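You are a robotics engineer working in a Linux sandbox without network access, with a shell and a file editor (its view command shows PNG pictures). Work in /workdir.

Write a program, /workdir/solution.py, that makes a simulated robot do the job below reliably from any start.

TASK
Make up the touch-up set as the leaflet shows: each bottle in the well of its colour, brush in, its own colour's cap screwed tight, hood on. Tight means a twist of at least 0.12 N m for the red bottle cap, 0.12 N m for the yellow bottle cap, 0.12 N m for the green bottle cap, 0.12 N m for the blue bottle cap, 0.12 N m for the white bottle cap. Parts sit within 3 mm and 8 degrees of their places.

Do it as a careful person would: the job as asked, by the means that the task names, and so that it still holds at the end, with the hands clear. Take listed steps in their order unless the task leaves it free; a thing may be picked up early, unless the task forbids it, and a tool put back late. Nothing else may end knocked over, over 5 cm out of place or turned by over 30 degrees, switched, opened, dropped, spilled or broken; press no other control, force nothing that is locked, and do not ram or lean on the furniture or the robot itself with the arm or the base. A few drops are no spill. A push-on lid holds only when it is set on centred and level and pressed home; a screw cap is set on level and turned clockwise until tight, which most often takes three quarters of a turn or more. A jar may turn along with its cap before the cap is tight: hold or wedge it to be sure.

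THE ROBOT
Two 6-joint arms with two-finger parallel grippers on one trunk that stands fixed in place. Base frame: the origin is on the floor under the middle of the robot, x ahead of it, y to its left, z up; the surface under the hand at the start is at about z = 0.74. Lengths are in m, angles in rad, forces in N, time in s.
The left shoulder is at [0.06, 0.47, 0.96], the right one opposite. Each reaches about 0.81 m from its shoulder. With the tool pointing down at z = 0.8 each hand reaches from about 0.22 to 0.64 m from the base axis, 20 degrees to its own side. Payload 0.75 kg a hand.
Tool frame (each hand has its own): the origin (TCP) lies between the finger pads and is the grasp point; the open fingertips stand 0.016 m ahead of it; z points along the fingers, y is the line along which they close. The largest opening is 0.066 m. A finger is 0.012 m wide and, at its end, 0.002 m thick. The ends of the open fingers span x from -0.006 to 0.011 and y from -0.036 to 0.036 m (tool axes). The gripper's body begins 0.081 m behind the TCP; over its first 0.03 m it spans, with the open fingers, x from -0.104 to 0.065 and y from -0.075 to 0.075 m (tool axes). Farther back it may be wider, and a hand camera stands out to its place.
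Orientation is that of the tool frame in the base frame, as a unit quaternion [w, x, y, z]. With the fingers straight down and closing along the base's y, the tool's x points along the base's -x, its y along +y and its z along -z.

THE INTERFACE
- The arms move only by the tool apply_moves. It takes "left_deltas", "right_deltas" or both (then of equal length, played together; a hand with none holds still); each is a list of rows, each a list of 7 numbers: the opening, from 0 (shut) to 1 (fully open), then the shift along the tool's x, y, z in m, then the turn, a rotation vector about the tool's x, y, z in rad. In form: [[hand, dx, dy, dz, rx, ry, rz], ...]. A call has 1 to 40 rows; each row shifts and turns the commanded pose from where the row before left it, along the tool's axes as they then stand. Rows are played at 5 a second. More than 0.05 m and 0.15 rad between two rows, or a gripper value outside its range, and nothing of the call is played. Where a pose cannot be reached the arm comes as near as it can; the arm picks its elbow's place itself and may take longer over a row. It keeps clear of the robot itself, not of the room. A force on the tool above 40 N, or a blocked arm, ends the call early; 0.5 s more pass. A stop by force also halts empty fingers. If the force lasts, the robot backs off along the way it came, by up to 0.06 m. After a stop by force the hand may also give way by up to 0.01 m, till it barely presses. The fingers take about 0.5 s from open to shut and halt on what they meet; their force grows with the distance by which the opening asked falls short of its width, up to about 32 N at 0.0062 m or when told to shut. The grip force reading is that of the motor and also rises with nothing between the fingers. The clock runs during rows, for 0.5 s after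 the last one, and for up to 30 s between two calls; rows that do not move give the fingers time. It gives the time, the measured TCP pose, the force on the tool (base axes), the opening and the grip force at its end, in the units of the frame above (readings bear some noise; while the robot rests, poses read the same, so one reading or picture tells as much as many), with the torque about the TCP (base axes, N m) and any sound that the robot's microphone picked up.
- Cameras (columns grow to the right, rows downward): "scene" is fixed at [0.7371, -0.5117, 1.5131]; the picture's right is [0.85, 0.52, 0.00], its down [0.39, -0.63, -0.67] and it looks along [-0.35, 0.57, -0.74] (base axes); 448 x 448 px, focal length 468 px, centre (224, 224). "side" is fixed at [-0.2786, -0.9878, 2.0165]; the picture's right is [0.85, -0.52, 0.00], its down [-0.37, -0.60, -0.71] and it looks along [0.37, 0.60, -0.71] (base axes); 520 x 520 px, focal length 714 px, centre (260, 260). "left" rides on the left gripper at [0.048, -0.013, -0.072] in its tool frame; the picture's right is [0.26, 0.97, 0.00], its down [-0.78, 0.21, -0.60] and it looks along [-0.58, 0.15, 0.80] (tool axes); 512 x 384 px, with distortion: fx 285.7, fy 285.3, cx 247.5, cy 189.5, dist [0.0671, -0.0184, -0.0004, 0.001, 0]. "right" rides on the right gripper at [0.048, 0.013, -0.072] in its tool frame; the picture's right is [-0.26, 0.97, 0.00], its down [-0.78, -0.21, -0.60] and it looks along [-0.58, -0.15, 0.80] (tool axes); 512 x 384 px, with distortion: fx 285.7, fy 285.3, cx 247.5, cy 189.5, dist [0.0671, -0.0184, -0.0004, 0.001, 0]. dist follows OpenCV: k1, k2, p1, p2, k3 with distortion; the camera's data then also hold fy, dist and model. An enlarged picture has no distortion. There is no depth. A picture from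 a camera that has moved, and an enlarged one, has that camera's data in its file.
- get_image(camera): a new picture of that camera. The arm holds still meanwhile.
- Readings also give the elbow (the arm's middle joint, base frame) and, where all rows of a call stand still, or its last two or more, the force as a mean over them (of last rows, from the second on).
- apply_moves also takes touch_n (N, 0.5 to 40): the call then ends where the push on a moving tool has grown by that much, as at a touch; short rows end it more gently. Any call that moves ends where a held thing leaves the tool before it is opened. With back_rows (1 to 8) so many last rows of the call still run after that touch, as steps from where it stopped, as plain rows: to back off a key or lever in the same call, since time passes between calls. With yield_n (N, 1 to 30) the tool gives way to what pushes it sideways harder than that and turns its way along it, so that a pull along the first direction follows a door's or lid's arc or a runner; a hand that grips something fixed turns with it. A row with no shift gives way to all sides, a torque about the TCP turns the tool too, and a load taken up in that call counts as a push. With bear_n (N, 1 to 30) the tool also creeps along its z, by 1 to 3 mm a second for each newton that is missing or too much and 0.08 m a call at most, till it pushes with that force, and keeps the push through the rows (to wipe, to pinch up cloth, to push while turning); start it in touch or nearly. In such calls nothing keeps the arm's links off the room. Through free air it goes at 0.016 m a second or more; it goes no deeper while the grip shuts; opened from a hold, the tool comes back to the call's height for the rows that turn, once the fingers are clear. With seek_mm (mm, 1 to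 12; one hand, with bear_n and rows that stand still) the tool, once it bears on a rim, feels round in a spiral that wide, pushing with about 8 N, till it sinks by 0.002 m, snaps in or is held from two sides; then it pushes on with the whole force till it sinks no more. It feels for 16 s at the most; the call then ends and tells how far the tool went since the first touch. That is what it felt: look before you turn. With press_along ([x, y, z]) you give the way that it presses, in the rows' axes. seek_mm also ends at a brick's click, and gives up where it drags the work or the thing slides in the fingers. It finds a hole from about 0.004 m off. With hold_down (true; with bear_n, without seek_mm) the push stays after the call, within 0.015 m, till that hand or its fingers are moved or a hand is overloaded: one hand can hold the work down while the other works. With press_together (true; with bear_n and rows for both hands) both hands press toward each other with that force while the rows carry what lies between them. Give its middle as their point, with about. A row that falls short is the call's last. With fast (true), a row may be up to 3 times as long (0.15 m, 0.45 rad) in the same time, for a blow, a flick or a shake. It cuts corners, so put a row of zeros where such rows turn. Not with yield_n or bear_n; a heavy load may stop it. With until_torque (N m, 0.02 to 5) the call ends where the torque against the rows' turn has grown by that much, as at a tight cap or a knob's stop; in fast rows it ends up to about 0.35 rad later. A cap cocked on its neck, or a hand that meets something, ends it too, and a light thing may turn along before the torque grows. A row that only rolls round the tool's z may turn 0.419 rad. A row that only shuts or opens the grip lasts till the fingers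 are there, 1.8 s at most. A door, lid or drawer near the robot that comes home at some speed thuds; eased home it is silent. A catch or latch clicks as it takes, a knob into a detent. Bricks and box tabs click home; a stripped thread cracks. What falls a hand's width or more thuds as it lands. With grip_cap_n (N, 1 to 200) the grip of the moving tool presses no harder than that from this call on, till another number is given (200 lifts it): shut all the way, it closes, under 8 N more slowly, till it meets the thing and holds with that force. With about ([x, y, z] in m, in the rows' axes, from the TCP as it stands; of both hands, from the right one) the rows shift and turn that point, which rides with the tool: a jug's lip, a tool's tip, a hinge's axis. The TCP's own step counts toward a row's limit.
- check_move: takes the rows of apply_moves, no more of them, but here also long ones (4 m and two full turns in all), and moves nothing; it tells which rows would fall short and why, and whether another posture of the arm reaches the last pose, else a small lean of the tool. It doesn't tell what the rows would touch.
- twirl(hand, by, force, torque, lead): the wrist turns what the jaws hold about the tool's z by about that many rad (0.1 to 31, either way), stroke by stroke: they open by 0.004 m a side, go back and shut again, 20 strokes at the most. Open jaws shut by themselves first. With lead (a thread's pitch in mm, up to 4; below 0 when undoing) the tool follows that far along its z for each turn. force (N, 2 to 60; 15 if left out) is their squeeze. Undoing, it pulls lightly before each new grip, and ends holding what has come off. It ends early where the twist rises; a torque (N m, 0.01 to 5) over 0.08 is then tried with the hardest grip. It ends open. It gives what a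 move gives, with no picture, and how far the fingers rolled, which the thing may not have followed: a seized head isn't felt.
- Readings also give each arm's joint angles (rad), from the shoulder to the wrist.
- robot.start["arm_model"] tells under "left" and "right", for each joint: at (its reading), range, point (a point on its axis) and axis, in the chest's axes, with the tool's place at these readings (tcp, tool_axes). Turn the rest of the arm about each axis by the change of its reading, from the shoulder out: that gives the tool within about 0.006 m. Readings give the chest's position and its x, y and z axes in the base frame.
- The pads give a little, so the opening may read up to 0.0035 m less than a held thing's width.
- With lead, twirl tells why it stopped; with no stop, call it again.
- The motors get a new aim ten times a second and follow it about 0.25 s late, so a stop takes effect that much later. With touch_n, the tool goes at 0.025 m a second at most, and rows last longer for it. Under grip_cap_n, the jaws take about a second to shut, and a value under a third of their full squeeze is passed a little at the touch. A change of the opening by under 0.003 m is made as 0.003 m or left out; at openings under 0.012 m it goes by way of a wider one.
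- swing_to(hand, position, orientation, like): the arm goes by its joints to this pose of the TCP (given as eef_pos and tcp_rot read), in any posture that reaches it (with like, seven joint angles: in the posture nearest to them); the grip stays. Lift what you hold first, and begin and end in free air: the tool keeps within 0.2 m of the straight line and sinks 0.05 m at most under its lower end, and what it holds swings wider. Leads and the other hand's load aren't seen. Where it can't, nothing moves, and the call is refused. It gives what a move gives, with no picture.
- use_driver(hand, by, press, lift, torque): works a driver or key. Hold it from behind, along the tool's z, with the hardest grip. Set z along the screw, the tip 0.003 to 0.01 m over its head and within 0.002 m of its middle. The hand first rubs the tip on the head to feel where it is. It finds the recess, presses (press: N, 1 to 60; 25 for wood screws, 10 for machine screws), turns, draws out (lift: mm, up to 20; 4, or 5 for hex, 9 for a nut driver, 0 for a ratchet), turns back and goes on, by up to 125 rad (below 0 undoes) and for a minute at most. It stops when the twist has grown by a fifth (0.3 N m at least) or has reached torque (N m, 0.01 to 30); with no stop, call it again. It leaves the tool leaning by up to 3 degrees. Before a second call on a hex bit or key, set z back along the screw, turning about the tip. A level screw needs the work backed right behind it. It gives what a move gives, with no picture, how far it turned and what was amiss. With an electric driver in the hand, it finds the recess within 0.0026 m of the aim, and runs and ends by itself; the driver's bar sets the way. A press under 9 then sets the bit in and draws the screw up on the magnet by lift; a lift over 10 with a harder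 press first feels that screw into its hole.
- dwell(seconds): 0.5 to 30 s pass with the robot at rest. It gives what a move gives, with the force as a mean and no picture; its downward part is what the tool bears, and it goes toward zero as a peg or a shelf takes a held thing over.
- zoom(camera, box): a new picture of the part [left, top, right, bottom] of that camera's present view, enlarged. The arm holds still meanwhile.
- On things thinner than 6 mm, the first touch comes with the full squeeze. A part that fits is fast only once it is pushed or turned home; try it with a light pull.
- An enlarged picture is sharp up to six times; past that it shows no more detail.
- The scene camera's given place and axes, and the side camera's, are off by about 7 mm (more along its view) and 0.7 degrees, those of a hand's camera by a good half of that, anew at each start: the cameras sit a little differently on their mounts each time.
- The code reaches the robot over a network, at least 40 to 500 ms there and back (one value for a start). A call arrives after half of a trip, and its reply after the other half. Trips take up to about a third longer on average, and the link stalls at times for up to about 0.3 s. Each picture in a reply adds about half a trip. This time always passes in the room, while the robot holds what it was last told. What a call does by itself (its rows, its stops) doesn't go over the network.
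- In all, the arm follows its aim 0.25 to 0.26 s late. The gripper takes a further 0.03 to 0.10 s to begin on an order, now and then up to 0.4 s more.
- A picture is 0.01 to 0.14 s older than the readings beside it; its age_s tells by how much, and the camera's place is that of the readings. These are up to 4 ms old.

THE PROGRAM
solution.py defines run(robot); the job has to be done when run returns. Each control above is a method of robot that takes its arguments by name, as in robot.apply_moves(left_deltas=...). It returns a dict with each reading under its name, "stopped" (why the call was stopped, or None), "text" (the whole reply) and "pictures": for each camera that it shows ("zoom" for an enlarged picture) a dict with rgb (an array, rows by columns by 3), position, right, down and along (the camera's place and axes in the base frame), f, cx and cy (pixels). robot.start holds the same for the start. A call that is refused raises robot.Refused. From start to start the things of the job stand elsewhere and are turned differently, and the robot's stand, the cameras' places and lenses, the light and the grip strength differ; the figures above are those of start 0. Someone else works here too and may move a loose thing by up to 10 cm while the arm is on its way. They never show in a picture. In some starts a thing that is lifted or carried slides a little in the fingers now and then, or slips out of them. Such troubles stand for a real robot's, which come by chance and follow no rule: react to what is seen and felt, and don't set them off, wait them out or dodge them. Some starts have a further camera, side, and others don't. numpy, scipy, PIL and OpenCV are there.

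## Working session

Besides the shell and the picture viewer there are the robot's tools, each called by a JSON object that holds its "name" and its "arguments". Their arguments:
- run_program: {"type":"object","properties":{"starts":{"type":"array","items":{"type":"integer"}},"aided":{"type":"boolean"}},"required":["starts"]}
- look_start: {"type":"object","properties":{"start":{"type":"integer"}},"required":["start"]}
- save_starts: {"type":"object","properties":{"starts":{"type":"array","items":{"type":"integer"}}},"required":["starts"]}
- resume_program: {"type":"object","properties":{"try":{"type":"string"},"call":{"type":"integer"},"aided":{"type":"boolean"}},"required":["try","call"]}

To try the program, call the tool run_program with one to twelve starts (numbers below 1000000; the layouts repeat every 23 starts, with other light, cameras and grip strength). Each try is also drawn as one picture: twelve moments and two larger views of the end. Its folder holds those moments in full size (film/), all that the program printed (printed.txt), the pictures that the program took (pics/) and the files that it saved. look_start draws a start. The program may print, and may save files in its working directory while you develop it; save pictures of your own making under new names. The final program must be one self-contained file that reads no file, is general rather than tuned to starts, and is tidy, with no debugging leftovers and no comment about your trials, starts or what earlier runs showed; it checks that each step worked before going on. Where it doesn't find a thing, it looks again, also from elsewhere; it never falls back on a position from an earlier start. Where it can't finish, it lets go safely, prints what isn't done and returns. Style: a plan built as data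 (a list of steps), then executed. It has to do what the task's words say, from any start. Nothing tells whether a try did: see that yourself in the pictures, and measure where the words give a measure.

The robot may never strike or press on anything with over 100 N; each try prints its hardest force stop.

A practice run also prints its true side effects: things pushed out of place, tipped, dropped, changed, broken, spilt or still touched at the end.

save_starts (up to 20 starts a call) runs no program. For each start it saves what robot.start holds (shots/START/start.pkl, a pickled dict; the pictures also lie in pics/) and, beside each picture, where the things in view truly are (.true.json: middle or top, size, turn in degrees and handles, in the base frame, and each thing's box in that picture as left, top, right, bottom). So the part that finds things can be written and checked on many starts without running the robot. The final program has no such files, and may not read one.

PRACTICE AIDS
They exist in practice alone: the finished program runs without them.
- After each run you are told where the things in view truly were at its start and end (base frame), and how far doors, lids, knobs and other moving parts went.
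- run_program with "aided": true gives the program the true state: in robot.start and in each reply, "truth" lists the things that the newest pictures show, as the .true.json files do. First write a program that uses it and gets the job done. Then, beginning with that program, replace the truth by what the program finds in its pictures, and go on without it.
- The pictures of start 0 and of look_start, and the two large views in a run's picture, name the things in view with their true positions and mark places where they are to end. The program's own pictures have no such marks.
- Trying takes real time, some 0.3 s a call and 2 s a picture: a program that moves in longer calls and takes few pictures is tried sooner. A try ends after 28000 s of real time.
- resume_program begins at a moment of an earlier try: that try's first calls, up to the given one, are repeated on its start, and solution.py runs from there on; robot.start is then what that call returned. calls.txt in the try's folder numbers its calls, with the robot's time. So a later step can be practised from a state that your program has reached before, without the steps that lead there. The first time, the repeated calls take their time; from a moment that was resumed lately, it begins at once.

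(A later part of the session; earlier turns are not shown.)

```bash
cd /workdir && cat src/30_vision.py src/40_arm.py
```

```text
# ---------------------------------------------------------------- pictures

class View:
    """A picture without distortion, with its camera's pose in the base frame."""

    def __init__(self, picture):
        self.rgb = cv2.GaussianBlur(picture['rgb'].astype(np.float32), (0, 0), 0.7)
        self.height, self.width = self.rgb.shape[:2]
        self.f, self.centre = picture['f'], np.array([picture['cx'], picture['cy']]) - 0.5
        u, _, vt = np.linalg.svd(np.c_[picture['right'], picture['down'], picture['along']])
        self.told = frame(u @ vt, picture['position'])
        self.pose = self.told
        self.screens = []

    @property
    def eye(self):
        return self.pose[:3, 3]

    def project(self, points):
        local = carry(inv(self.pose), points)
        depth = local[..., 2]
        return self.centre + self.f * local[..., :2] / np.maximum(depth, 1e-3)[..., None], depth

    def ray(self, pixel):
        flat = (np.asarray(pixel, float) - self.centre) / self.f
        return np.concatenate([flat, np.ones(flat.shape[:-1] + (1,))], -1) @ self.pose[:3, :3].T

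    def on_level(self, pixel, z):
        ray = self.ray(pixel)
        return self.eye + ray * ((z - self.eye[2]) / np.minimum(ray[..., 2], -1e-3))[..., None]

    def inside(self, pixels, margin=0):
        return ((pixels >= margin) & (pixels <= np.array([self.width, self.height]) - 1 - margin)).all(-1)

    def sample(self, pixels):
        grid = np.asarray(pixels, np.float32).reshape(-1, np.shape(pixels)[-2], 2)
        values = cv2.remap(self.rgb, grid, None, cv2.INTER_LINEAR, borderMode=cv2.BORDER_REPLICATE)
        return values.reshape(np.shape(pixels)[:-1] + (3,))

    def cover(self, solids, grow=0):
        """The pixels on which the (piece, pose) solids lie, and `grow` more round them."""
        mask = np.zeros((self.height, self.width), np.uint8)
        for piece, pose in solids:
            local = carry(inv(self.pose) @ pose, piece.points) - 0.01 * Z
            front, back = local[local[:, 2] > 0][:, None], local[local[:, 2] <= 0]
            cuts = front + (back - front) * front[..., 2:] / (front - back)[..., 2:]
            local = np.vstack([front[:, 0], cuts.reshape(-1, 3)]) + 0.01 * Z
            if len(local):
                pixels = (self.centre + self.f * local[:, :2] / local[:, 2:]) * 4
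                cv2.fillConvexPoly(mask, cv2.convexHull(pixels.round().astype(np.int32)), 1, shift=2)
        size = 2 * abs(grow) + 1
        return (cv2.dilate if grow > 0 else cv2.erode)(mask, np.ones((size, size), np.uint8)) > 0

    def depths(self, solids):
        """For each pixel, the depth at which it meets the first of the (piece, pose) solids."""
        depth = np.full((self.height, self.width), np.inf, np.float32)
        for piece, pose in solids:
            rows, columns = np.nonzero(self.cover([(piece, pose)]))
            heights = piece.planes[:, :3] @ carry(inv(pose), self.eye) + piece.planes[:, 3]
            slopes = self.ray(np.c_[columns, rows]) @ (pose[:3, :3] @ piece.planes[heights > 0, :3].T)
            meets = (heights[heights > 0] / np.maximum(-slopes, 1e-6)).max(1, initial=0)
            depth[rows, columns] = np.minimum(depth[rows, columns], meets)
        return depth

    def sees(self, points, solids=(), grow=0.001):
        """Whether each point is in the picture, with none of the (piece, pose) solids before it."""
        pixels, depth = self.project(points)
        seen = self.inside(pixels, 2) & (depth > 0.02)
        for piece, pose in itertools.chain(solids, self.screens):
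            if piece.planes is None or not seen.any():
                continue
            back = inv(pose)
            local, eye = carry(back, points[seen]), carry(back, self.eye)
            way = local - eye
            along = np.clip(way @ (piece.middle - eye) / (way * way).sum(1), 0, 1)
            if np.linalg.norm(eye + along[:, None] * way - piece.middle, axis=1).min() < piece.radius + grow:
                seen[seen] = ~piece.hides(local, eye, grow)
        return seen


def tones(rgb):
    """Brightness, red over green and green over blue, as logarithms."""
    log = np.log(rgb + 12)
    return np.stack([np.log(rgb.mean(-1) + 12), log[..., 0] - log[..., 1], log[..., 1] - log[..., 2]], -1)


# The way in `tones` by which a piece differs from what lies round it, and how far a difference in any way counts.
# A crease need not show at all.
LOOKS = {'red': (0, 1, 0, 0), 'green': (0, -1, 0, 0), 'blue': (0, -0.3, -0.8, 0), 'yellow': (0.2, 0, 1, 0), 'white': (1.2, -0.3, -1.2, 0),
         'pale': (1, 0, 0, 0), 'bright': (0.8, 0, 0, 0), 'dark': (-1, 0, 0, 0), 'shaded': (0, 0, 0, 1.1), 'crease': (0, 0, 0, 1)}


def outline(shape, pose, view, solids=(), count=160):
    """Points on the visible rims of a shape's pieces: base-frame places, outward normals in the picture, looks."""
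    eye = carry(inv(pose), view.eye)
    rims = []
    for piece in shape:
        if piece.look is None or piece.facing is not None and piece.facing @ unit(eye - piece.middle) < 0.15:
            continue
        pixels, depth = view.project(carry(pose, piece.points))
        if depth.min() < 0.005:
            continue
        loop = cv2.convexHull(pixels.astype(np.float32), returnPoints=False)[:, 0]
        steps = np.roll(pixels[loop], -1, 0) - pixels[loop]
        rims.append((piece, loop, steps, np.linalg.norm(steps, axis=1) + 1e-9))
    spacing = np.clip(sum(rim[3].sum() for rim in rims) / count, 2.5, 14)
    found = [(np.zeros((0, 3)), np.zeros((0, 2)), np.zeros((0, 4)))]
    for piece, loop, steps, sizes in rims:
        ends = np.cumsum(sizes)
        marks = np.arange(spacing / 2, ends[-1], spacing)
        k = np.searchsorted(ends, marks)
        part = (1 - (ends[k] - marks) / sizes[k])[:, None]
        points = piece.points[loop[k]] * (1 - part) + piece.points[np.roll(loop, -1)[k]] * part
        keep = np.ones(len(points), bool)
        for other in shape:
            if other is not piece and other.planes is not None and piece.facing is None:
                keep &= ~other.hides(points, eye, 0.1 * MM)
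            elif other.planes is not None and other is not piece:
                keep &= ~other.hides(points, eye, -0.2 * MM)
        normals = np.c_[steps[k, 1], -steps[k, 0]] / sizes[k, None]
        found.append((carry(pose, points[keep]), normals[keep], np.tile(LOOKS[piece.look], (keep.sum(), 1))))
    points, normals, looks = (np.concatenate(column) for column in zip(*found))
    seen = view.sees(points, solids)
    return points[seen], normals[seen], looks[seen]


def edge_profiles(view, pixels, normals, looks, reach):
    """For each rim point, how much like the wanted edge the picture is at each pixel along its normal (0 to 1),
    and where exactly that edge lies."""
    offsets = np.arange(-reach - 3, reach + 4)
    line = pixels[:, None] + offsets[:, None] * normals[:, None]
    across = normals[:, None, ::-1] * (1.2, -1.2)
    rgb = (view.sample(line - across) + view.sample(line) + view.sample(line + across)) / 3
    slope = np.linalg.norm(rgb[:, 2:] - rgb[:, :-2], axis=-1)
    before, here, after = slope[:, 1:-3], slope[:, 2:-2], slope[:, 3:-1]
    tone = tones(rgb)
    step = (tone[:, :-6] + tone[:, 1:-5] - tone[:, 5:-1] - tone[:, 6:]) / 2
    size = np.linalg.norm(step, axis=-1)
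    wanted = np.maximum(np.einsum('nok,nk->no', step, looks[:, :3]), size * looks[:, 3:])
    strength = np.clip(wanted / 0.22, 0, 1) * 0.75 + 0.25 * np.clip(size / 0.3, 0, 1)
    strength *= (here >= before) & (here > after) & view.inside(line[:, 3:-3], 2)
    strength *= here / (here + 8) * np.sqrt(here / (here.max(1, keepdims=True) + 1e-6)) ** 0.5
    exact = offsets[3:-3] + np.clip(0.5 * (before - after) / np.minimum(before - 2 * here + after, -1e-6), -0.5, 0.5)
    return strength, exact


def rim_motion(view, points, normals, about):
    """Pixels by which each rim point moves along its normal for a nudge of the shape about a point."""
    local = carry(inv(view.pose), points)
    depth = local[:, 2:]
    pull = view.f / depth * np.c_[normals, -(normals * local[:, :2]).sum(1, keepdims=True) / depth]
    pull = pull @ view.pose[:3, :3].T
    return np.c_[pull, np.cross(points - about, pull)]


@dataclass
class Fit:
    pose: np.ndarray
    support: float = 0.0                    # share of the visible rim that lies on edges
    count: int = 0                          # visible rim points
    spread: np.ndarray = None               # covariance of a nudge of the pose
    hold: float = 0.0                       # that share for the rim that fixes the pose in its least certain direction


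def spread_of(shifts, turns, axes=np.eye(3)):
    """Covariance of a nudge from its standard deviations in mm and degrees along the given axes."""
    sizes = np.r_[np.broadcast_to(shifts, 3) * MM, np.broadcast_to(turns, 3) * DEG]
    root = np.kron(np.eye(2), axes) * np.maximum(sizes, 1e-6)
    return root @ root.T


def search(shape, pose, views, spread, solids, dice):
    """The pose within the spread whose rim lies best on edges, by ever narrower random trials, and how many pixels it moved."""
    root = np.linalg.cholesky(spread)
    motions, profiles = [], []
    rims = [(view, *outline(shape, pose, view, solids, 110)) for view in views]
    rims = [(view, points, normals, looks, rim_motion(view, points, normals, pose[:3, 3]) @ root)
            for view, points, normals, looks in rims if len(points)]
    if not rims:
        return pose, 0
    reach = int(np.clip(2.6 * max(np.linalg.norm(rim[4], axis=1).max() for rim in rims), 4, 90))
    for view, points, normals, looks, motion in rims:
        profiles.append(edge_profiles(view, view.project(points)[0], normals, looks, reach)[0])
        motions.append(motion)
    motion, profile = np.concatenate(motions).astype(np.float32), np.concatenate(profiles).astype(np.float32)
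    profile = np.pad(profile, ((0, 0), (1, 1)))
    rows = np.arange(len(profile)) * profile.shape[1]
    stiffness = motion.T @ motion / len(motion)
    trials = dice.normal(size=(1500, 6)) * 1.2
    trials[0] = 0
    blur = max(reach / 9, 1.5)
    while True:
        soft = profile.copy()
        for k in range(1, int(2 * blur) + 1):
            fade = np.float32(np.exp(-0.5 * (k / blur) ** 2))
            soft[:, k:] = np.maximum(soft[:, k:], profile[:, :-k] * fade)
            soft[:, :-k] = np.maximum(soft[:, :-k], profile[:, k:] * fade)
        soft[:, [0, -1]] = 0
        where = np.clip(trials.astype(np.float32) @ motion.T + (reach + 1.5), 0, 2 * reach + 2).astype(np.int32)
        score = soft.ravel()[where + rows].mean(1) - 0.004 * (trials ** 2).sum(1)
        best = trials[np.argsort(-score)[:25]]
        if blur < 1.2:
            return nudged(pose, root @ best[0]), abs(motion @ best[0]).max()
        jitter = np.linalg.cholesky(np.linalg.inv(np.eye(6) * 4 + stiffness * 3 / blur ** 2))
        trials = np.vstack([best, np.repeat(best, 24, 0) + dice.normal(size=(600, 6)) @ jitter.T])
        blur /= 1.6


def fit_shape(shape, guess, views, spread, solids=(), start=None, seek=True):
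    """Lay a shape's rim on the edges in the views, near a guess with the given spread."""
    pose = guess if start is None else start
    dice = np.random.default_rng(0)
    for _ in range(3 * seek):
        pose, moved = search(shape, pose, views, spread, solids, dice)
        if moved < 5:
            break
    prior = np.linalg.inv(spread)
    for width in (2.5, 1.6, 1.0, 0.8):
        motions, strengths, places, plain = [], [], [], []
        for view in views:
            points, normals, looks = outline(shape, pose, view, solids)
            if len(points):
                strength, exact = edge_profiles(view, view.project(points)[0], normals, looks, 6)
                grain = np.clip(view.f * 0.3 * MM / length(view.eye - pose[:3, 3]), 1, 2)     # pixels to which the shapes are true
                motions.append(rim_motion(view, points, normals, pose[:3, 3]) / grain)
                strengths.append(strength)
                places.append(exact / grain)
                plain.append((looks != LOOKS['crease']).any(1))
        if sum(map(len, motions)) < 8:
            return Fit(pose, spread=spread)
        motion, strength, exact, plain = map(np.concatenate, (motions, strengths, places, plain))
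        delta, owed, rows = np.zeros(6), gap(pose, guess), np.arange(len(motion))
        for _ in range(4):
            miss = exact - (motion @ delta)[:, None]
            weights = strength / (1 + (miss / width) ** 2) ** 2
            pick = weights.argmax(1)
            weight, place = weights[rows, pick], exact[rows, pick]
            trust = weight / max(width, 1.0) ** 2 * min(1, 25 / len(motion))
            firmness = (motion.T * trust) @ motion + prior
            delta = np.linalg.solve(firmness, (motion.T * trust) @ place + prior @ owed)
        pose = nudged(pose, delta)
        on_edge = strength * (abs(exact - (motion @ delta)[:, None]) < 1.5)
    support, pushes = np.clip(on_edge.max(1) / 0.5, 0, 1)[plain], motion[plain, :3]
    whole = pushes.T @ pushes
    slack = np.eye(3) * (0.02 * np.trace(whole) + 1)
    hold = linalg.eigvalsh((pushes.T * support) @ pushes + slack, whole + slack)[0]
    return Fit(pose, support.sum() / max(len(support), 1), len(support), np.linalg.inv(firmness), hold)


def fit_well(shape, guess, views, spread, solids=(), tries=8):
    """The best of several fits that set out from here and there within the spread."""
    dice, fits = np.random.default_rng(1), []
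    for k in range(tries):
        start = nudged(guess, dice.multivariate_normal(np.zeros(6), spread) * (k > 0))
        fits.append(fit_shape(shape, guess, views, spread, solids, start))
        if fits[-1].support > 0.78 and fits[-1].hold > 0.72 or not fits[0].count:
            break
    return max(fits, key=lambda fit: (fit.support + fit.hold) * min(fit.count / max(fits[0].count, 1) * 1.5, 1))
# ---------------------------------------------------------------- the arm's joints

SIDES = {'left': 1, 'right': -1}
UPPER_ARM, FOREARM, HAND = np.array([0.0596, 0, 0.2999]), 0.3, 0.1998
LOWEST = np.array([-1.9, -1.4, 0.60, -2.6, 0.33, -2.95])
HIGHEST = np.array([1.9, 1.19, 2.90, 2.6, 2.10, 2.95])
FULL_OPENING = 0.066
STIFFNESS = np.array([200, 285, 245, 40, 40, 10])       # N m per rad


def links(shoulder, q):
    """Each joint's axis and a point on it, and the tool's pose. Both arms count their angles as the right one does."""
    rot, at, axes, points = np.eye(3), shoulder, [], []
    for angle, axis, reach in zip(q, (Z, Y, Y, Z, Y, Z), (0 * Z, UPPER_ARM, FOREARM * Z, 0 * Z, HAND * Z, 0 * Z)):
        axes.append(rot @ axis)
        points.append(at)
        rot = rot @ turn(axis * angle)
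        at = at + rot @ reach
    return np.array(axes), np.array(points), frame(rot, at)


def jacobian(shoulder, q, point=None):
    """The nudge of the tool, about the point or else its own origin, for a turn of each joint."""
    axes, points, tool = links(shoulder, q)
    return np.c_[np.cross(axes, (tool[:3, 3] if point is None else point) - points), axes].T


def joints_for(shoulder, poses):
    """Joint angles for one tool pose or many, with the elbow up and the wrist unflipped; not a number where out of reach."""
    poses = np.asarray(poses)
    wrist = poses[..., :3, 3] - HAND * poses[..., :3, 2] - shoulder
    out, far, upper = np.hypot(wrist[..., 0], wrist[..., 1]), np.linalg.norm(wrist, axis=-1), length(UPPER_ARM)
    crook = np.arctan2(UPPER_ARM[0], UPPER_ARM[2])
    with np.errstate(invalid='ignore'):
        bend = np.arccos((far ** 2 - upper ** 2 - FOREARM ** 2) / (2 * upper * FOREARM))
    waist = np.arctan2(wrist[..., 1], wrist[..., 0])
    lift = np.arctan2(out, wrist[..., 2]) - np.arctan2(FOREARM * np.sin(bend), upper + FOREARM * np.cos(bend)) - crook
    pitch, zero = lift + bend + crook, np.zeros_like(waist)
    cw, sw, cp, sp = np.cos(waist), np.sin(waist), np.cos(pitch), np.sin(pitch)
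    back = np.stack([np.stack([cw * cp, sw * cp, -sp], -1), np.stack([-sw, cw, zero], -1),
                     np.stack([cw * sp, sw * sp, cp], -1)], -2)
    m = back @ poses[..., :3, :3]
    return np.stack([waist, lift, bend + crook, np.arctan2(m[..., 1, 2], m[..., 0, 2]),
                     np.arccos(np.clip(m[..., 2, 2], -1, 1)), np.arctan2(m[..., 2, 1], -m[..., 2, 0])], -1)


def room_to_limits(q):
    """The least angle between any joint and the end of the range in which it works well."""
    return np.nan_to_num(np.minimum(q - LOWEST, HIGHEST - q).min(-1), nan=-1.0)


def give(shoulder, q):
    """How far each joint sags under the arm's weight, and how far friction lets it trail its aim."""
    axes, points, tool = links(shoulder, q)
    hand = 8.3 * np.cross(carry(tool, (-0.012, 0, -0.12)) - points, -Z)
    arm = np.cross(8.8 * (points[2] - points[1]) + 4.0 * (points[3] - points[1]), -Z) @ axes[1]
    load = (hand * axes).sum(1) + arm * np.eye(6)[1]
    sag = load * (0, 3.3, 0.8, 6, 6, 0) + (0, 0, 3.5, 0, 0, 0)
    return sag * 0.001, (np.array([2.5, 10, 8, 3.5, 4.5, 4.5]) + abs(load) * (0, 1.1, 0, 0, 0, 0)) * 0.001


def eased(count):
    """Shares of a way for so many rows, setting out and arriving gently."""
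    speed = np.minimum(np.minimum(np.arange(count) + 1.0, 0.75 * (count - np.arange(count)) - 0.35), 2)
    return np.cumsum(speed) / speed.sum()


class Trouble(Exception):
    """A step did not go as it should."""


class Cornered(Trouble):
    """The fingers can't get at a thing."""


class Arm:
    """One arm. Its poses and joint angles are the true ones: the readings plus the errors that calibration finds."""

    def __init__(self, robot, side):
        self.robot, self.side = robot, side
        self.mounting = np.array([0.06, 0.47 * SIDES[side], 0.96])
        self.errors = np.zeros(15)                      # joints' zeros, the camera's mount, the shoulder's place
        self.habit = np.zeros((2, 6))                   # what each joint was seen to trail beyond `give`, falling and rising
        self.lean = np.zeros(6)                         # the side of its friction on which each joint rests
        self.opening = FULL_OPENING
        self.held, self.held_width, self.aim, self.aim_known = None, 0, None, False
        self.note(robot.start)
        self.told_mount = inv(links(self.mounting, self.reading)[2]) @ View(robot.start['pictures'][side]).told

    @property
    def shoulder(self):
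        return self.mounting + self.errors[12:]

    @property
    def mount(self):
        return nudged(self.told_mount, self.errors[6:12])

    @property
    def joints(self):
        return self.reading + self.errors[:6]

    @property
    def pose(self):
        return self.pose_at(self.joints)

    def pose_at(self, joints):
        return links(self.shoulder, joints)[2]

    def joints_at(self, poses):
        return joints_for(self.shoulder, poses)

    def solids(self):
        """A generous outline of the arm, for what it hides from a camera."""
        _, points, tool = links(self.shoulder, self.joints)
        joints, cube = [points[1] - 0.15 * Z, *points[1:4], carry(tool, -0.12 * Z)], corners(*[(-48, 48)] * 3)
        limbs = [(Piece(np.vstack([a + cube, b + cube])), np.eye(4)) for a, b in itertools.pairwise(joints)]
        hand = [block((-25, 25), (-80, 80), (-135, -70)), block((-112, 70), (-30, 30), (-145, -62))]
        return limbs + [(piece, tool) for piece in hand + finger_shape(self.width)]

    def note(self, reply):
        mirror = -SIDES[self.side]
        self.reading = np.array(reply[self.side + '_joint angles'])[[0, 1, 3, 4, 5, 6]] * (mirror, 1, 1, mirror, 1, mirror)
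        self.width = reply[self.side + '_finger_gap']
        self.torque = np.array(reply[self.side + '_wrist_torque'])
        self.force = np.array(reply[self.side + '_contact_force'])
        self.reply = reply

    def note_camera(self, told):
        """A picture tells the arm's pose afresh."""
        slope = jacobian(self.mounting, self.reading)
        miss = gap(links(self.mounting, self.reading)[2], told @ inv(self.told_mount))
        self.reading = self.reading + np.linalg.solve(slope.T @ slope + 1e-4 * np.eye(6), slope.T @ miss)

    def take_aim(self):
        """Give the motors a known aim that keeps the arm where it is."""
        self.aim, self.lean = self.reading - give(self.mounting, self.reading)[0], np.zeros(6)
        pose = links(self.mounting, self.aim)[2]
        x, y, z, w = Rotation.from_matrix(pose[:3, :3]).as_quat()
        try:
            self.note(self.robot.swing_to(hand=self.side, position=pose[:3, 3].tolist(), orientation=[w, x, y, z]))
        except self.robot.Refused:
            self.aim = self.reading
        self.aim_known = True

    def play(self, aims, **options):
        """Send the motors through these aims, a row or more for each. Returns why the robot stopped short, if it did."""
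        rows, at = [], links(self.mounting, self.aim)[2]
        for aim in aims:
            whole = gap(at, links(self.mounting, aim)[2])
            parts = int(max(length(whole[:3]) / 0.047, length(whole[3:]) / 0.142)) + 1
            for k in range(1, parts + 1):
                pose = links(self.mounting, self.aim + (aim - self.aim) * k / parts)[2]
                step, at = inv(at) @ pose, pose
                rows.append([self.opening / FULL_OPENING, *step[:3, 3].tolist(), *turn_of(step[:3, :3]).tolist()])
            self.aim = aim
        for k in range(0, len(rows), 40):
            self.note(self.robot.apply_moves(**{self.side + '_deltas': rows[k:k + 40]}, **options))
            if self.reply['stopped']:
                self.aim, self.lean, self.aim_known = self.reading, np.zeros(6), False
                return self.reply['stopped']
            if self.held and self.width < 0.4 * self.held_width:
                return 'the fingers are empty'
        return None

    def follow(self, path, force=None, **options):
        """Move through these joint angles, a row for each, aiming past them by the joints' sag and friction.
        With a force (N, base axes), the tool also bears that hard on what it meets."""
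        if not np.isfinite(path).all():
            raise Trouble('out of reach')
        if not self.aim_known:
            self.take_aim()
        aims, start = [], self.reading
        edge = start
        for joints in path:
            wanted = joints - self.errors[:6]
            moving = abs(wanted - edge) > 0.0009
            self.lean = np.where(moving, np.sign(wanted - edge), self.lean)
            edge = np.where(moving, wanted, edge)
            sag, trail = give(self.mounting, wanted)
            habit = np.where(self.lean > 0, self.habit[1], self.habit[0])
            aim = wanted - sag + trail * self.lean - habit
            if force is None:
                aims.append(np.where(edge != start, aim, self.aim))
            else:
                aims.append(aim + jacobian(self.shoulder, joints)[:3].T @ force / STIFFNESS)
        stopped = self.play(aims, **options)
        if force is None and not stopped:
            sure = abs(edge - start) > 0.004
            self.habit[(self.lean > 0).astype(int), np.arange(6)] += 0.3 * sure * np.clip(self.reading - wanted, -0.01, 0.01)
        return stopped

    def line(self, start, goal, stride=0.02):
        """Joint angles along the straight way between two poses."""
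        whole = gap(start, goal)
        count = int(max(length(whole[:3]) / stride, length(whole[3:]) / (5 * stride)) + 2)
        return list(self.joints_at([nudged(start, whole * share) for share in eased(count)]))

    def slide(self, goal, stride=0.02, **options):
        if stopped := self.follow(self.line(self.pose, goal, stride), **options):
            raise Trouble(f'the {self.side} arm stopped: {stopped}')

    def grip(self, opening):
        self.opening = float(np.clip(opening, 0, FULL_OPENING))
        self.play([self.aim])
```

```bash
cd /workdir && cat src/50_calibration.py src/60_world.py
```

```text
# ---------------------------------------------------------------- calibration

class Calibration:
    """Finds the arms' errors and the tray's place together, from all pictures of the tray and the fingers so far."""

    ARM_SPREAD = np.r_[np.array([0.7, 0.4, 0.4, 2, 2, 2]) * DEG, [4 * MM] * 3, [0.25 * DEG] * 3, [1.2 * MM] * 3]
    TRAY_SPREAD = np.array([15 * MM, 15 * MM, 0.2 * MM, 0.03 * DEG, 0.03 * DEG, 2 * DEG])

    def __init__(self, arms, tray_guess):
        self.arms, self.guess, self.tray = list(arms), tray_guess, tray_guess
        self.sightings, self.mounts = [], {}
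        self.covariance = np.diag(np.r_[self.ARM_SPREAD, self.ARM_SPREAD, self.TRAY_SPREAD] ** 2)
        self.known, self.known_firmness = np.zeros(36), np.linalg.inv(self.covariance)

    @property
    def state(self):
        return np.r_[self.arms[0].errors, self.arms[1].errors, gap(self.guess, self.tray)]

    def settle(self):
        """Sum up the pictures so far, and allow that the tray may slide a little from here on."""
        self.covariance[30:, 30:] += spread_of((0.5, 0.5, 0), (0, 0, 0.15))
        self.known, self.known_firmness = self.state, np.linalg.inv(self.covariance)
        self.sightings, self.mounts = [], {}

    def saw_fingers(self, arm, mount, spread):
        self.mounts[arm.side] = gap(arm.told_mount, mount), np.linalg.inv(spread + spread_of(0.3, 0.1))
        self.solve()

    def saw_tray(self, arm, view, fit):
        firmness = np.linalg.inv(fit.spread + spread_of(0.35, 0.08))
        self.sightings.append((arm, view.reading, inv(view.pose) @ fit.pose, firmness))
        self.solve()

    def camera_slope(self, arm, reading, point):
        """The camera's pose, and how errors nudge what it sees at a point, relative to the tray's own nudge."""
        joints = reading + arm.errors[:6]
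        tool = arm.pose_at(joints)
        camera, axes = tool @ arm.mount, tool[:3, :3]
        point = carry(camera, point)
        first = 15 * self.arms.index(arm)
        slope = np.zeros((6, 36))
        slope[:, first:first + 6] = jacobian(arm.shoulder, joints, point)
        slope[:3, first + 6:first + 9] = axes
        slope[:, first + 9:first + 12] = np.c_[np.cross(axes.T, point - camera[:3, 3]), axes.T].T
        slope[:3, first + 12:first + 15] = np.eye(3)
        return camera, slope

    def doubt(self, arm, point):
        """Covariance of the pose in which this arm's camera now shows something at a point, as against the tray."""
        slope = self.camera_slope(arm, arm.reading, carry(inv(arm.pose @ arm.mount), point))[1]
        slope[:, 30:] = -np.eye(6)
        slope[:3, 33:] = np.cross(point - self.tray[:3, 3], np.eye(3)).T
        return slope @ self.covariance @ slope.T + spread_of(0.5, 0.15)

    def solve(self):
        for _ in range(3):
            state = self.state
            firmness, pull = self.known_firmness.copy(), self.known_firmness @ (self.known - state)
            for k, arm in enumerate(self.arms):
                if arm.side in self.mounts:
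                    seen, weight = self.mounts[arm.side]
                    part = slice(15 * k + 6, 15 * k + 12)
                    firmness[part, part] += weight
                    pull[part] += weight @ (seen - state[part])
            for arm, reading, seen, weight in self.sightings:
                camera, slope = self.camera_slope(arm, reading, seen[:3, 3])
                slope[:, 30:] = -np.eye(6)
                miss = gap(camera @ seen, self.tray)
                oddity = miss @ np.linalg.solve(np.linalg.inv(weight) + slope @ self.covariance @ slope.T, miss)
                weight = weight / (1 + oddity / 15)
                firmness += slope.T @ weight @ slope
                pull += slope.T @ weight @ miss
            self.covariance = np.linalg.inv(firmness)
            state += self.covariance @ pull
            self.arms[0].errors, self.arms[1].errors = state[:15], state[15:30]
            self.tray = nudged(self.guess, state[30:])
# ---------------------------------------------------------------- what stands where

STAND = block((-400, 190), (-620, 620), (700, 835))
ALL_THINGS = block((-235, 150), (-470, 500), (-42, 78))     # the space in which loose things may stand, in the tray's frame


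@dataclass(eq=False)
class Thing:
    kind: str
    colour: str
    pose: np.ndarray                        # in the base frame, as last seen
    in_hand: np.ndarray = None              # in the tool frame, while it is held
    home: str = None                        # the well at which it has been put, by its colour, or 'tray'
    oriented: bool = False                  # whether its label or its mouth has been seen

    def __post_init__(self):
        self.shape = SHAPES[self.kind](self.colour)
        self.name = f'{self.colour} {self.kind}' if self.kind in ('bottle', 'cap') else self.kind

    @property
    def at(self):
        return self.pose[:3, 3]

    @property
    def axis(self):
        return self.pose[:3, 2]

    def solids(self, pose=None):
        return [(piece, self.pose if pose is None else pose) for piece in self.shape if piece.planes is not None]


def clearance(balls, poses, solids, most=0.025):
    """For each pose, the least distance of the balls that ride on it from the solids, up to `most`."""
    poses = np.asarray(poses).reshape(-1, 4, 4)
    points = (balls[:, :3] @ poses[:, :3, :3].transpose(0, 2, 1) + poses[:, None, :3, 3]).reshape(-1, 3)
    radii = np.tile(balls[:, 3], len(poses))
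    low, high = np.ascontiguousarray(points.T - radii - most), np.ascontiguousarray(points.T + radii + most)
    least, largest = low.min(1), high.max(1)
    room = np.full(len(points), most)
    for piece, pose in solids:
        box = carry(pose, piece.box)
        bottom, top = box.min(0), box.max(0)
        if (least > top).any() or (largest < bottom).any():
            continue
        near = np.flatnonzero((low[2] < top[2]) & (low[1] < top[1]) & (high[1] > bottom[1]) & (low[0] < top[0]) & (high[0] > bottom[0]))
        if len(near):
            room[near] = np.minimum(room[near], piece.distance(carry(inv(pose), points[near])) - radii[near])
    return room.reshape(len(poses), -1).min(1)


class World:
    """The arms, the fixed bench and the loose things, with safe ways to move among them and to look at them."""

    def __init__(self, robot):
        self.robot = robot
        self.arms = {side: Arm(robot, side) for side in SIDES}
        self.calibration = Calibration(self.arms.values(), shift((0.55, 0, TRAY_Z)))
        self.fixed_cameras = {name: View(picture).told for name, picture in robot.start['pictures'].items() if name not in SIDES}
        self.things = []
        self.blind_spots = []                   # places where a hand once failed to see a thing from close by
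        self.unexplored = [ALL_THINGS]

    @property
    def tray(self):
        return self.calibration.tray

    def at_well(self, kind, colour):
        return next((thing for thing in self.things if thing.kind == kind and thing.home == colour), None)

    def loose(self):
        return [thing for thing in self.things if thing.home is None]

    def solids(self, *without, opaque=False):
        """All that stands in a hand's way, or only what stands in a camera's."""
        fixed = [(piece, self.tray) for piece in BENCH + (self.unexplored + [WALL]) * (not opaque) if piece.planes is not None]
        loose = [solid for thing in self.things if thing.in_hand is None and thing not in without for solid in thing.solids()]
        return fixed + [(STAND, np.eye(4))] + [solid for solid in loose if solid[0].look or not opaque]

    def balls(self, arm, opening=None):
        """The outline of a hand with what it holds."""
        balls = gripper_balls(arm.width if opening is None else opening, arm.mount)
        if arm.held:
            balls = np.vstack([balls, np.c_[carry(arm.held.in_hand, SKINS[arm.held.kind]), np.zeros(len(SKINS[arm.held.kind]))]])
        return balls

    def route(self, arm, start, goal, margin=0.022):
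        """Joint angles from start to goal, with the arm turned from the wall and raised as far as it takes to clear everything."""
        balls = self.balls(arm, max(arm.width, arm.opening))
        sweep = max(length(gap(arm.pose_at(a), arm.pose_at(b)) * (1, 1, 1, 0.12, 0.12, 0.12))
                    for a, b in itertools.pairwise(np.linspace(start, goal, 5))) * 4
        count = int(sweep / 0.012) + 2
        path, gone = np.linspace(start, goal, count), np.linspace(0, sweep, count)
        apart = np.maximum(abs(gone[:, None] - gone) - 0.025, 0)
        for joint, solids in enumerate(([(WALL, self.tray)], [solid for solid in self.solids() if solid[0] is not WALL])):
            ends = clearance(balls, [arm.pose_at(start), arm.pose_at(goal)], solids, margin) - 0.002
            wanted = np.minimum(margin - 0.001, np.minimum(ends[0] + gone, ends[1] + sweep - gone))
            axes, _, poses = map(np.array, zip(*(links(arm.shoulder, joints) for joints in path)))
            notch = np.array([spin(axis * -0.03, arm.shoulder) for axis in axes[:, joint]])
            dodge, near = np.zeros(count), np.arange(count)
            while len(near := near[clearance(balls, poses[near], solids, margin) < wanted[near]]):
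                dodge[near] += 0.03
                poses[near] = notch[near] @ poses[near]
                if dodge.max() > 0.47:
                    raise Trouble('no free way')
            path[:, joint] -= np.maximum(dodge - 1.5 * apart, 0).max(1)
        return np.vstack([start, path, goal])

    def travel(self, arm, goal, pace=1.0):
        """Take a hand through free air to a pose."""
        joints = arm.joints_at(goal)
        if not np.isfinite(joints).all():
            raise Trouble('out of reach')
        route = self.route(arm, arm.joints, joints)
        poses = [arm.pose_at(joints) for joints in route]
        steps = np.array([gap(a, b) for a, b in itertools.pairwise(poses)])
        rows = np.max([np.linalg.norm(steps[:, :3], axis=1) / 0.036, np.linalg.norm(steps[:, 3:], axis=1) / 0.125,
                       abs(np.diff(route, axis=0)).max(1) / 0.16], 0)
        marks = np.r_[0, np.cumsum(rows / pace + 1e-9)]
        shares = eased(int(marks[-1] + 2.7)) * marks[-1]
        if stopped := arm.follow(np.stack([np.interp(shares, marks, column) for column in route.T], 1)):
            raise Trouble(f'the {arm.side} arm stopped on its way: {stopped}')

    def park(self, arm):
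        side = SIDES[arm.side]
        pose = frame(turn(Z * side * -0.2) @ DOWN, (0.27, side * 0.43, 1.0))
        if length(gap(arm.pose, pose)) > 0.08:
            self.travel(arm, pose)

    def use(self, arm):
        """Give this arm the table."""
        for other in self.arms.values():
            if other is not arm:
                self.park(other)

    def zoom(self, camera, pose, points):
        """A picture from a camera that stands at this pose, enlarged as far as still shows the points."""
        lens = self.robot.start['pictures'][camera]
        size = np.array(lens['rgb'].shape[1::-1], float)
        middle, share = size / 2, 1.0
        if points is not None:
            local = carry(inv(pose), points)
            flat = local[:, :2] / np.maximum(local[:, 2:], 0.02)
            pixels = np.clip(flat * lens['f'] + (lens['cx'], lens['cy']), 0, size)
            share = np.clip(((np.ptp(pixels, axis=0) + 24) / size).max(), 0.17, 1)
            middle = np.clip((pixels.min(0) + pixels.max(0)) / 2, size * share / 2, size * (1 - share / 2))
        box = np.r_[middle - size * share / 2, middle + size * share / 2].round().astype(int).tolist()
        return View(self.robot.zoom(camera=camera, box=box)['pictures']['zoom'])

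    def gaze(self, camera, points=None):
        """A view from a fixed camera."""
        view = self.zoom(camera, self.fixed_cameras[camera], points)
        view.pose = self.fixed_cameras[camera]
        view.screens = [solid for arm in self.arms.values() for solid in arm.solids()]
        return view

    def look(self, arm, points=None):
        """A view from a hand's camera."""
        view = self.zoom(arm.side, arm.pose @ arm.mount, points)
        arm.note_camera(view.told)
        view.arm, view.reading, view.width_held = arm, arm.reading, arm.width
        return self.aligned(view)

    def aligned(self, view):
        """Place a hand camera's view by the newest calibration, with the hand's own fingers as screens."""
        arm = view.arm
        view.tool = arm.pose_at(view.reading + arm.errors[:6])
        view.pose = view.tool @ arm.mount
        view.screens = [(piece, view.tool) for piece in finger_shape(view.width_held)]
        return view

    def loads(self):
        """What the hands hold, as far as it hides things."""
        return [solid for arm in self.arms.values() if arm.held for solid in arm.held.solids(arm.pose @ arm.held.in_hand) if solid[0].look]

    def screens(self):
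        """The things that may hide the bench."""
        return self.loads() + [solid for thing in self.things if thing.in_hand is None for solid in thing.solids() if solid[0].look]

    def sight_tray(self, view):
        """Add what a view shows of the tray to the calibration."""
        arm = view.arm
        solids = self.screens()
        spread = self.calibration.doubt(arm, self.tray[:3, 3])
        fit = fit_well(BENCH, self.tray, [view], spread * 2 + spread_of(1, 0.3), solids)
        fit = fit_shape(BENCH, fit.pose, [view], spread_of(8, 3), solids, seek=False)
        good = fit.support > 0.66 and fit.hold > 0.64 and fit.count > 40
        if good:
            self.calibration.saw_tray(arm, view, fit)
            self.aligned(view)
        TRACE('tray', view, [(BENCH, self.tray if good else fit.pose)], f'{fit.support:.2f} {fit.count} {fit.hold:.2f}')
        return good

    def sight_fingers(self, arm):
        """Find the camera's place on the hand from how it sees the fingers."""
        views, shapes = [], []
        for opening in (0.022, 0.05):
            arm.grip(opening)
            view = self.look(arm)
            eye = arm.told_mount[:3, 3]
            view.pose, view.screens = arm.told_mount, []
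            shape = [Piece(piece.points - eye, piece.look) for piece in finger_shape(arm.width)]
            fit = fit_shape(shape, shift(eye), [view], spread_of(4, 0.2), start=views[-1].pose if views else None)
            fit = fit_shape(shape, shift(eye), [view], spread_of(4, 0.2), start=fit.pose)
            fit = fit_shape(shape, shift(eye), [view], spread_of(4, 0.2), start=fit.pose, seek=False)
            TRACE('fingers', view, [(shape, fit.pose)], f'{fit.support:.2f}')
            views.append(fit)
        good = [fit for fit in views if fit.support > 0.6]
        if good:
            middle = np.mean([gap(shift(eye), fit.pose) for fit in good], 0)
            self.calibration.saw_fingers(arm, shift(eye) @ inv(nudged(shift(eye), middle)) @ arm.told_mount, good[-1].spread)
        return bool(good)

    def viewpoint(self, arm, point, distance=0.17, way=None, slant=0.45):
        """A free pose from which a hand's camera sees a point past the fingers, looking about along `way`
        and that far from straight down."""
        sight = unit(np.array([-0.22, 0.04 * SIDES[arm.side], 1]))
        outward = heading(point - arm.shoulder)
        rots = np.array([turn(Z * (outward + yaw)) @ turn(Y * -lean) @ DOWN
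                         for yaw in np.arange(-5, 6) * 0.4 for lean in np.arange(-2, 7) * 0.16])
        poses = np.tile(np.eye(4), (len(rots), 1, 1))
        poses[:, :3, :3], poses[:, :3, 3] = rots, point - rots @ (arm.mount[:3, 3] + sight * distance)
        joints, sights = arm.joints_at(poses), rots @ sight
        wish = np.sin(slant) * (level(outward) if way is None else way) - np.cos(slant) * Z
        cost = np.linalg.norm(sights - wish, axis=1) + 0.05 * abs(np.nan_to_num(joints - arm.joints)).max(1)
        order = [k for k in np.argsort(cost) if room_to_limits(joints[k]) > 0.03]
        for k in order[:25]:
            if clearance(self.balls(arm), poses[k], self.solids())[0] > 0.018:
                return poses[k], cost[k]
        return None, np.inf

    def approach(self, point, distance, way=None, slant=0.45, within=np.inf, arms=None):
        """Take the camera of the hand that does it best to such a viewpoint. Returns that arm, if any comes near enough."""
        options = [(*self.viewpoint(arm, point, distance, way, slant), arm) for arm in arms or self.arms.values()]
        pose, cost, arm = min(options, key=lambda option: option[1])
        if cost >= within:
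            return None
        self.use(arm)
        arm.opening = FULL_OPENING
        self.travel(arm, pose)
        return arm

    def close_views(self, point, size):
        """Views of what lies within `size` mm of a point from two sides, each after the camera has got used to the light."""
        views = []
        for bearing in (-1.0, 1.0):
            if arm := self.approach(point, 0.23 if self.unexplored else 0.19, level(bearing)):
                self.robot.dwell(seconds=1.5)
                views.append(self.look(arm, point + corners(*[(-size, size)] * 3)))
        return views
```

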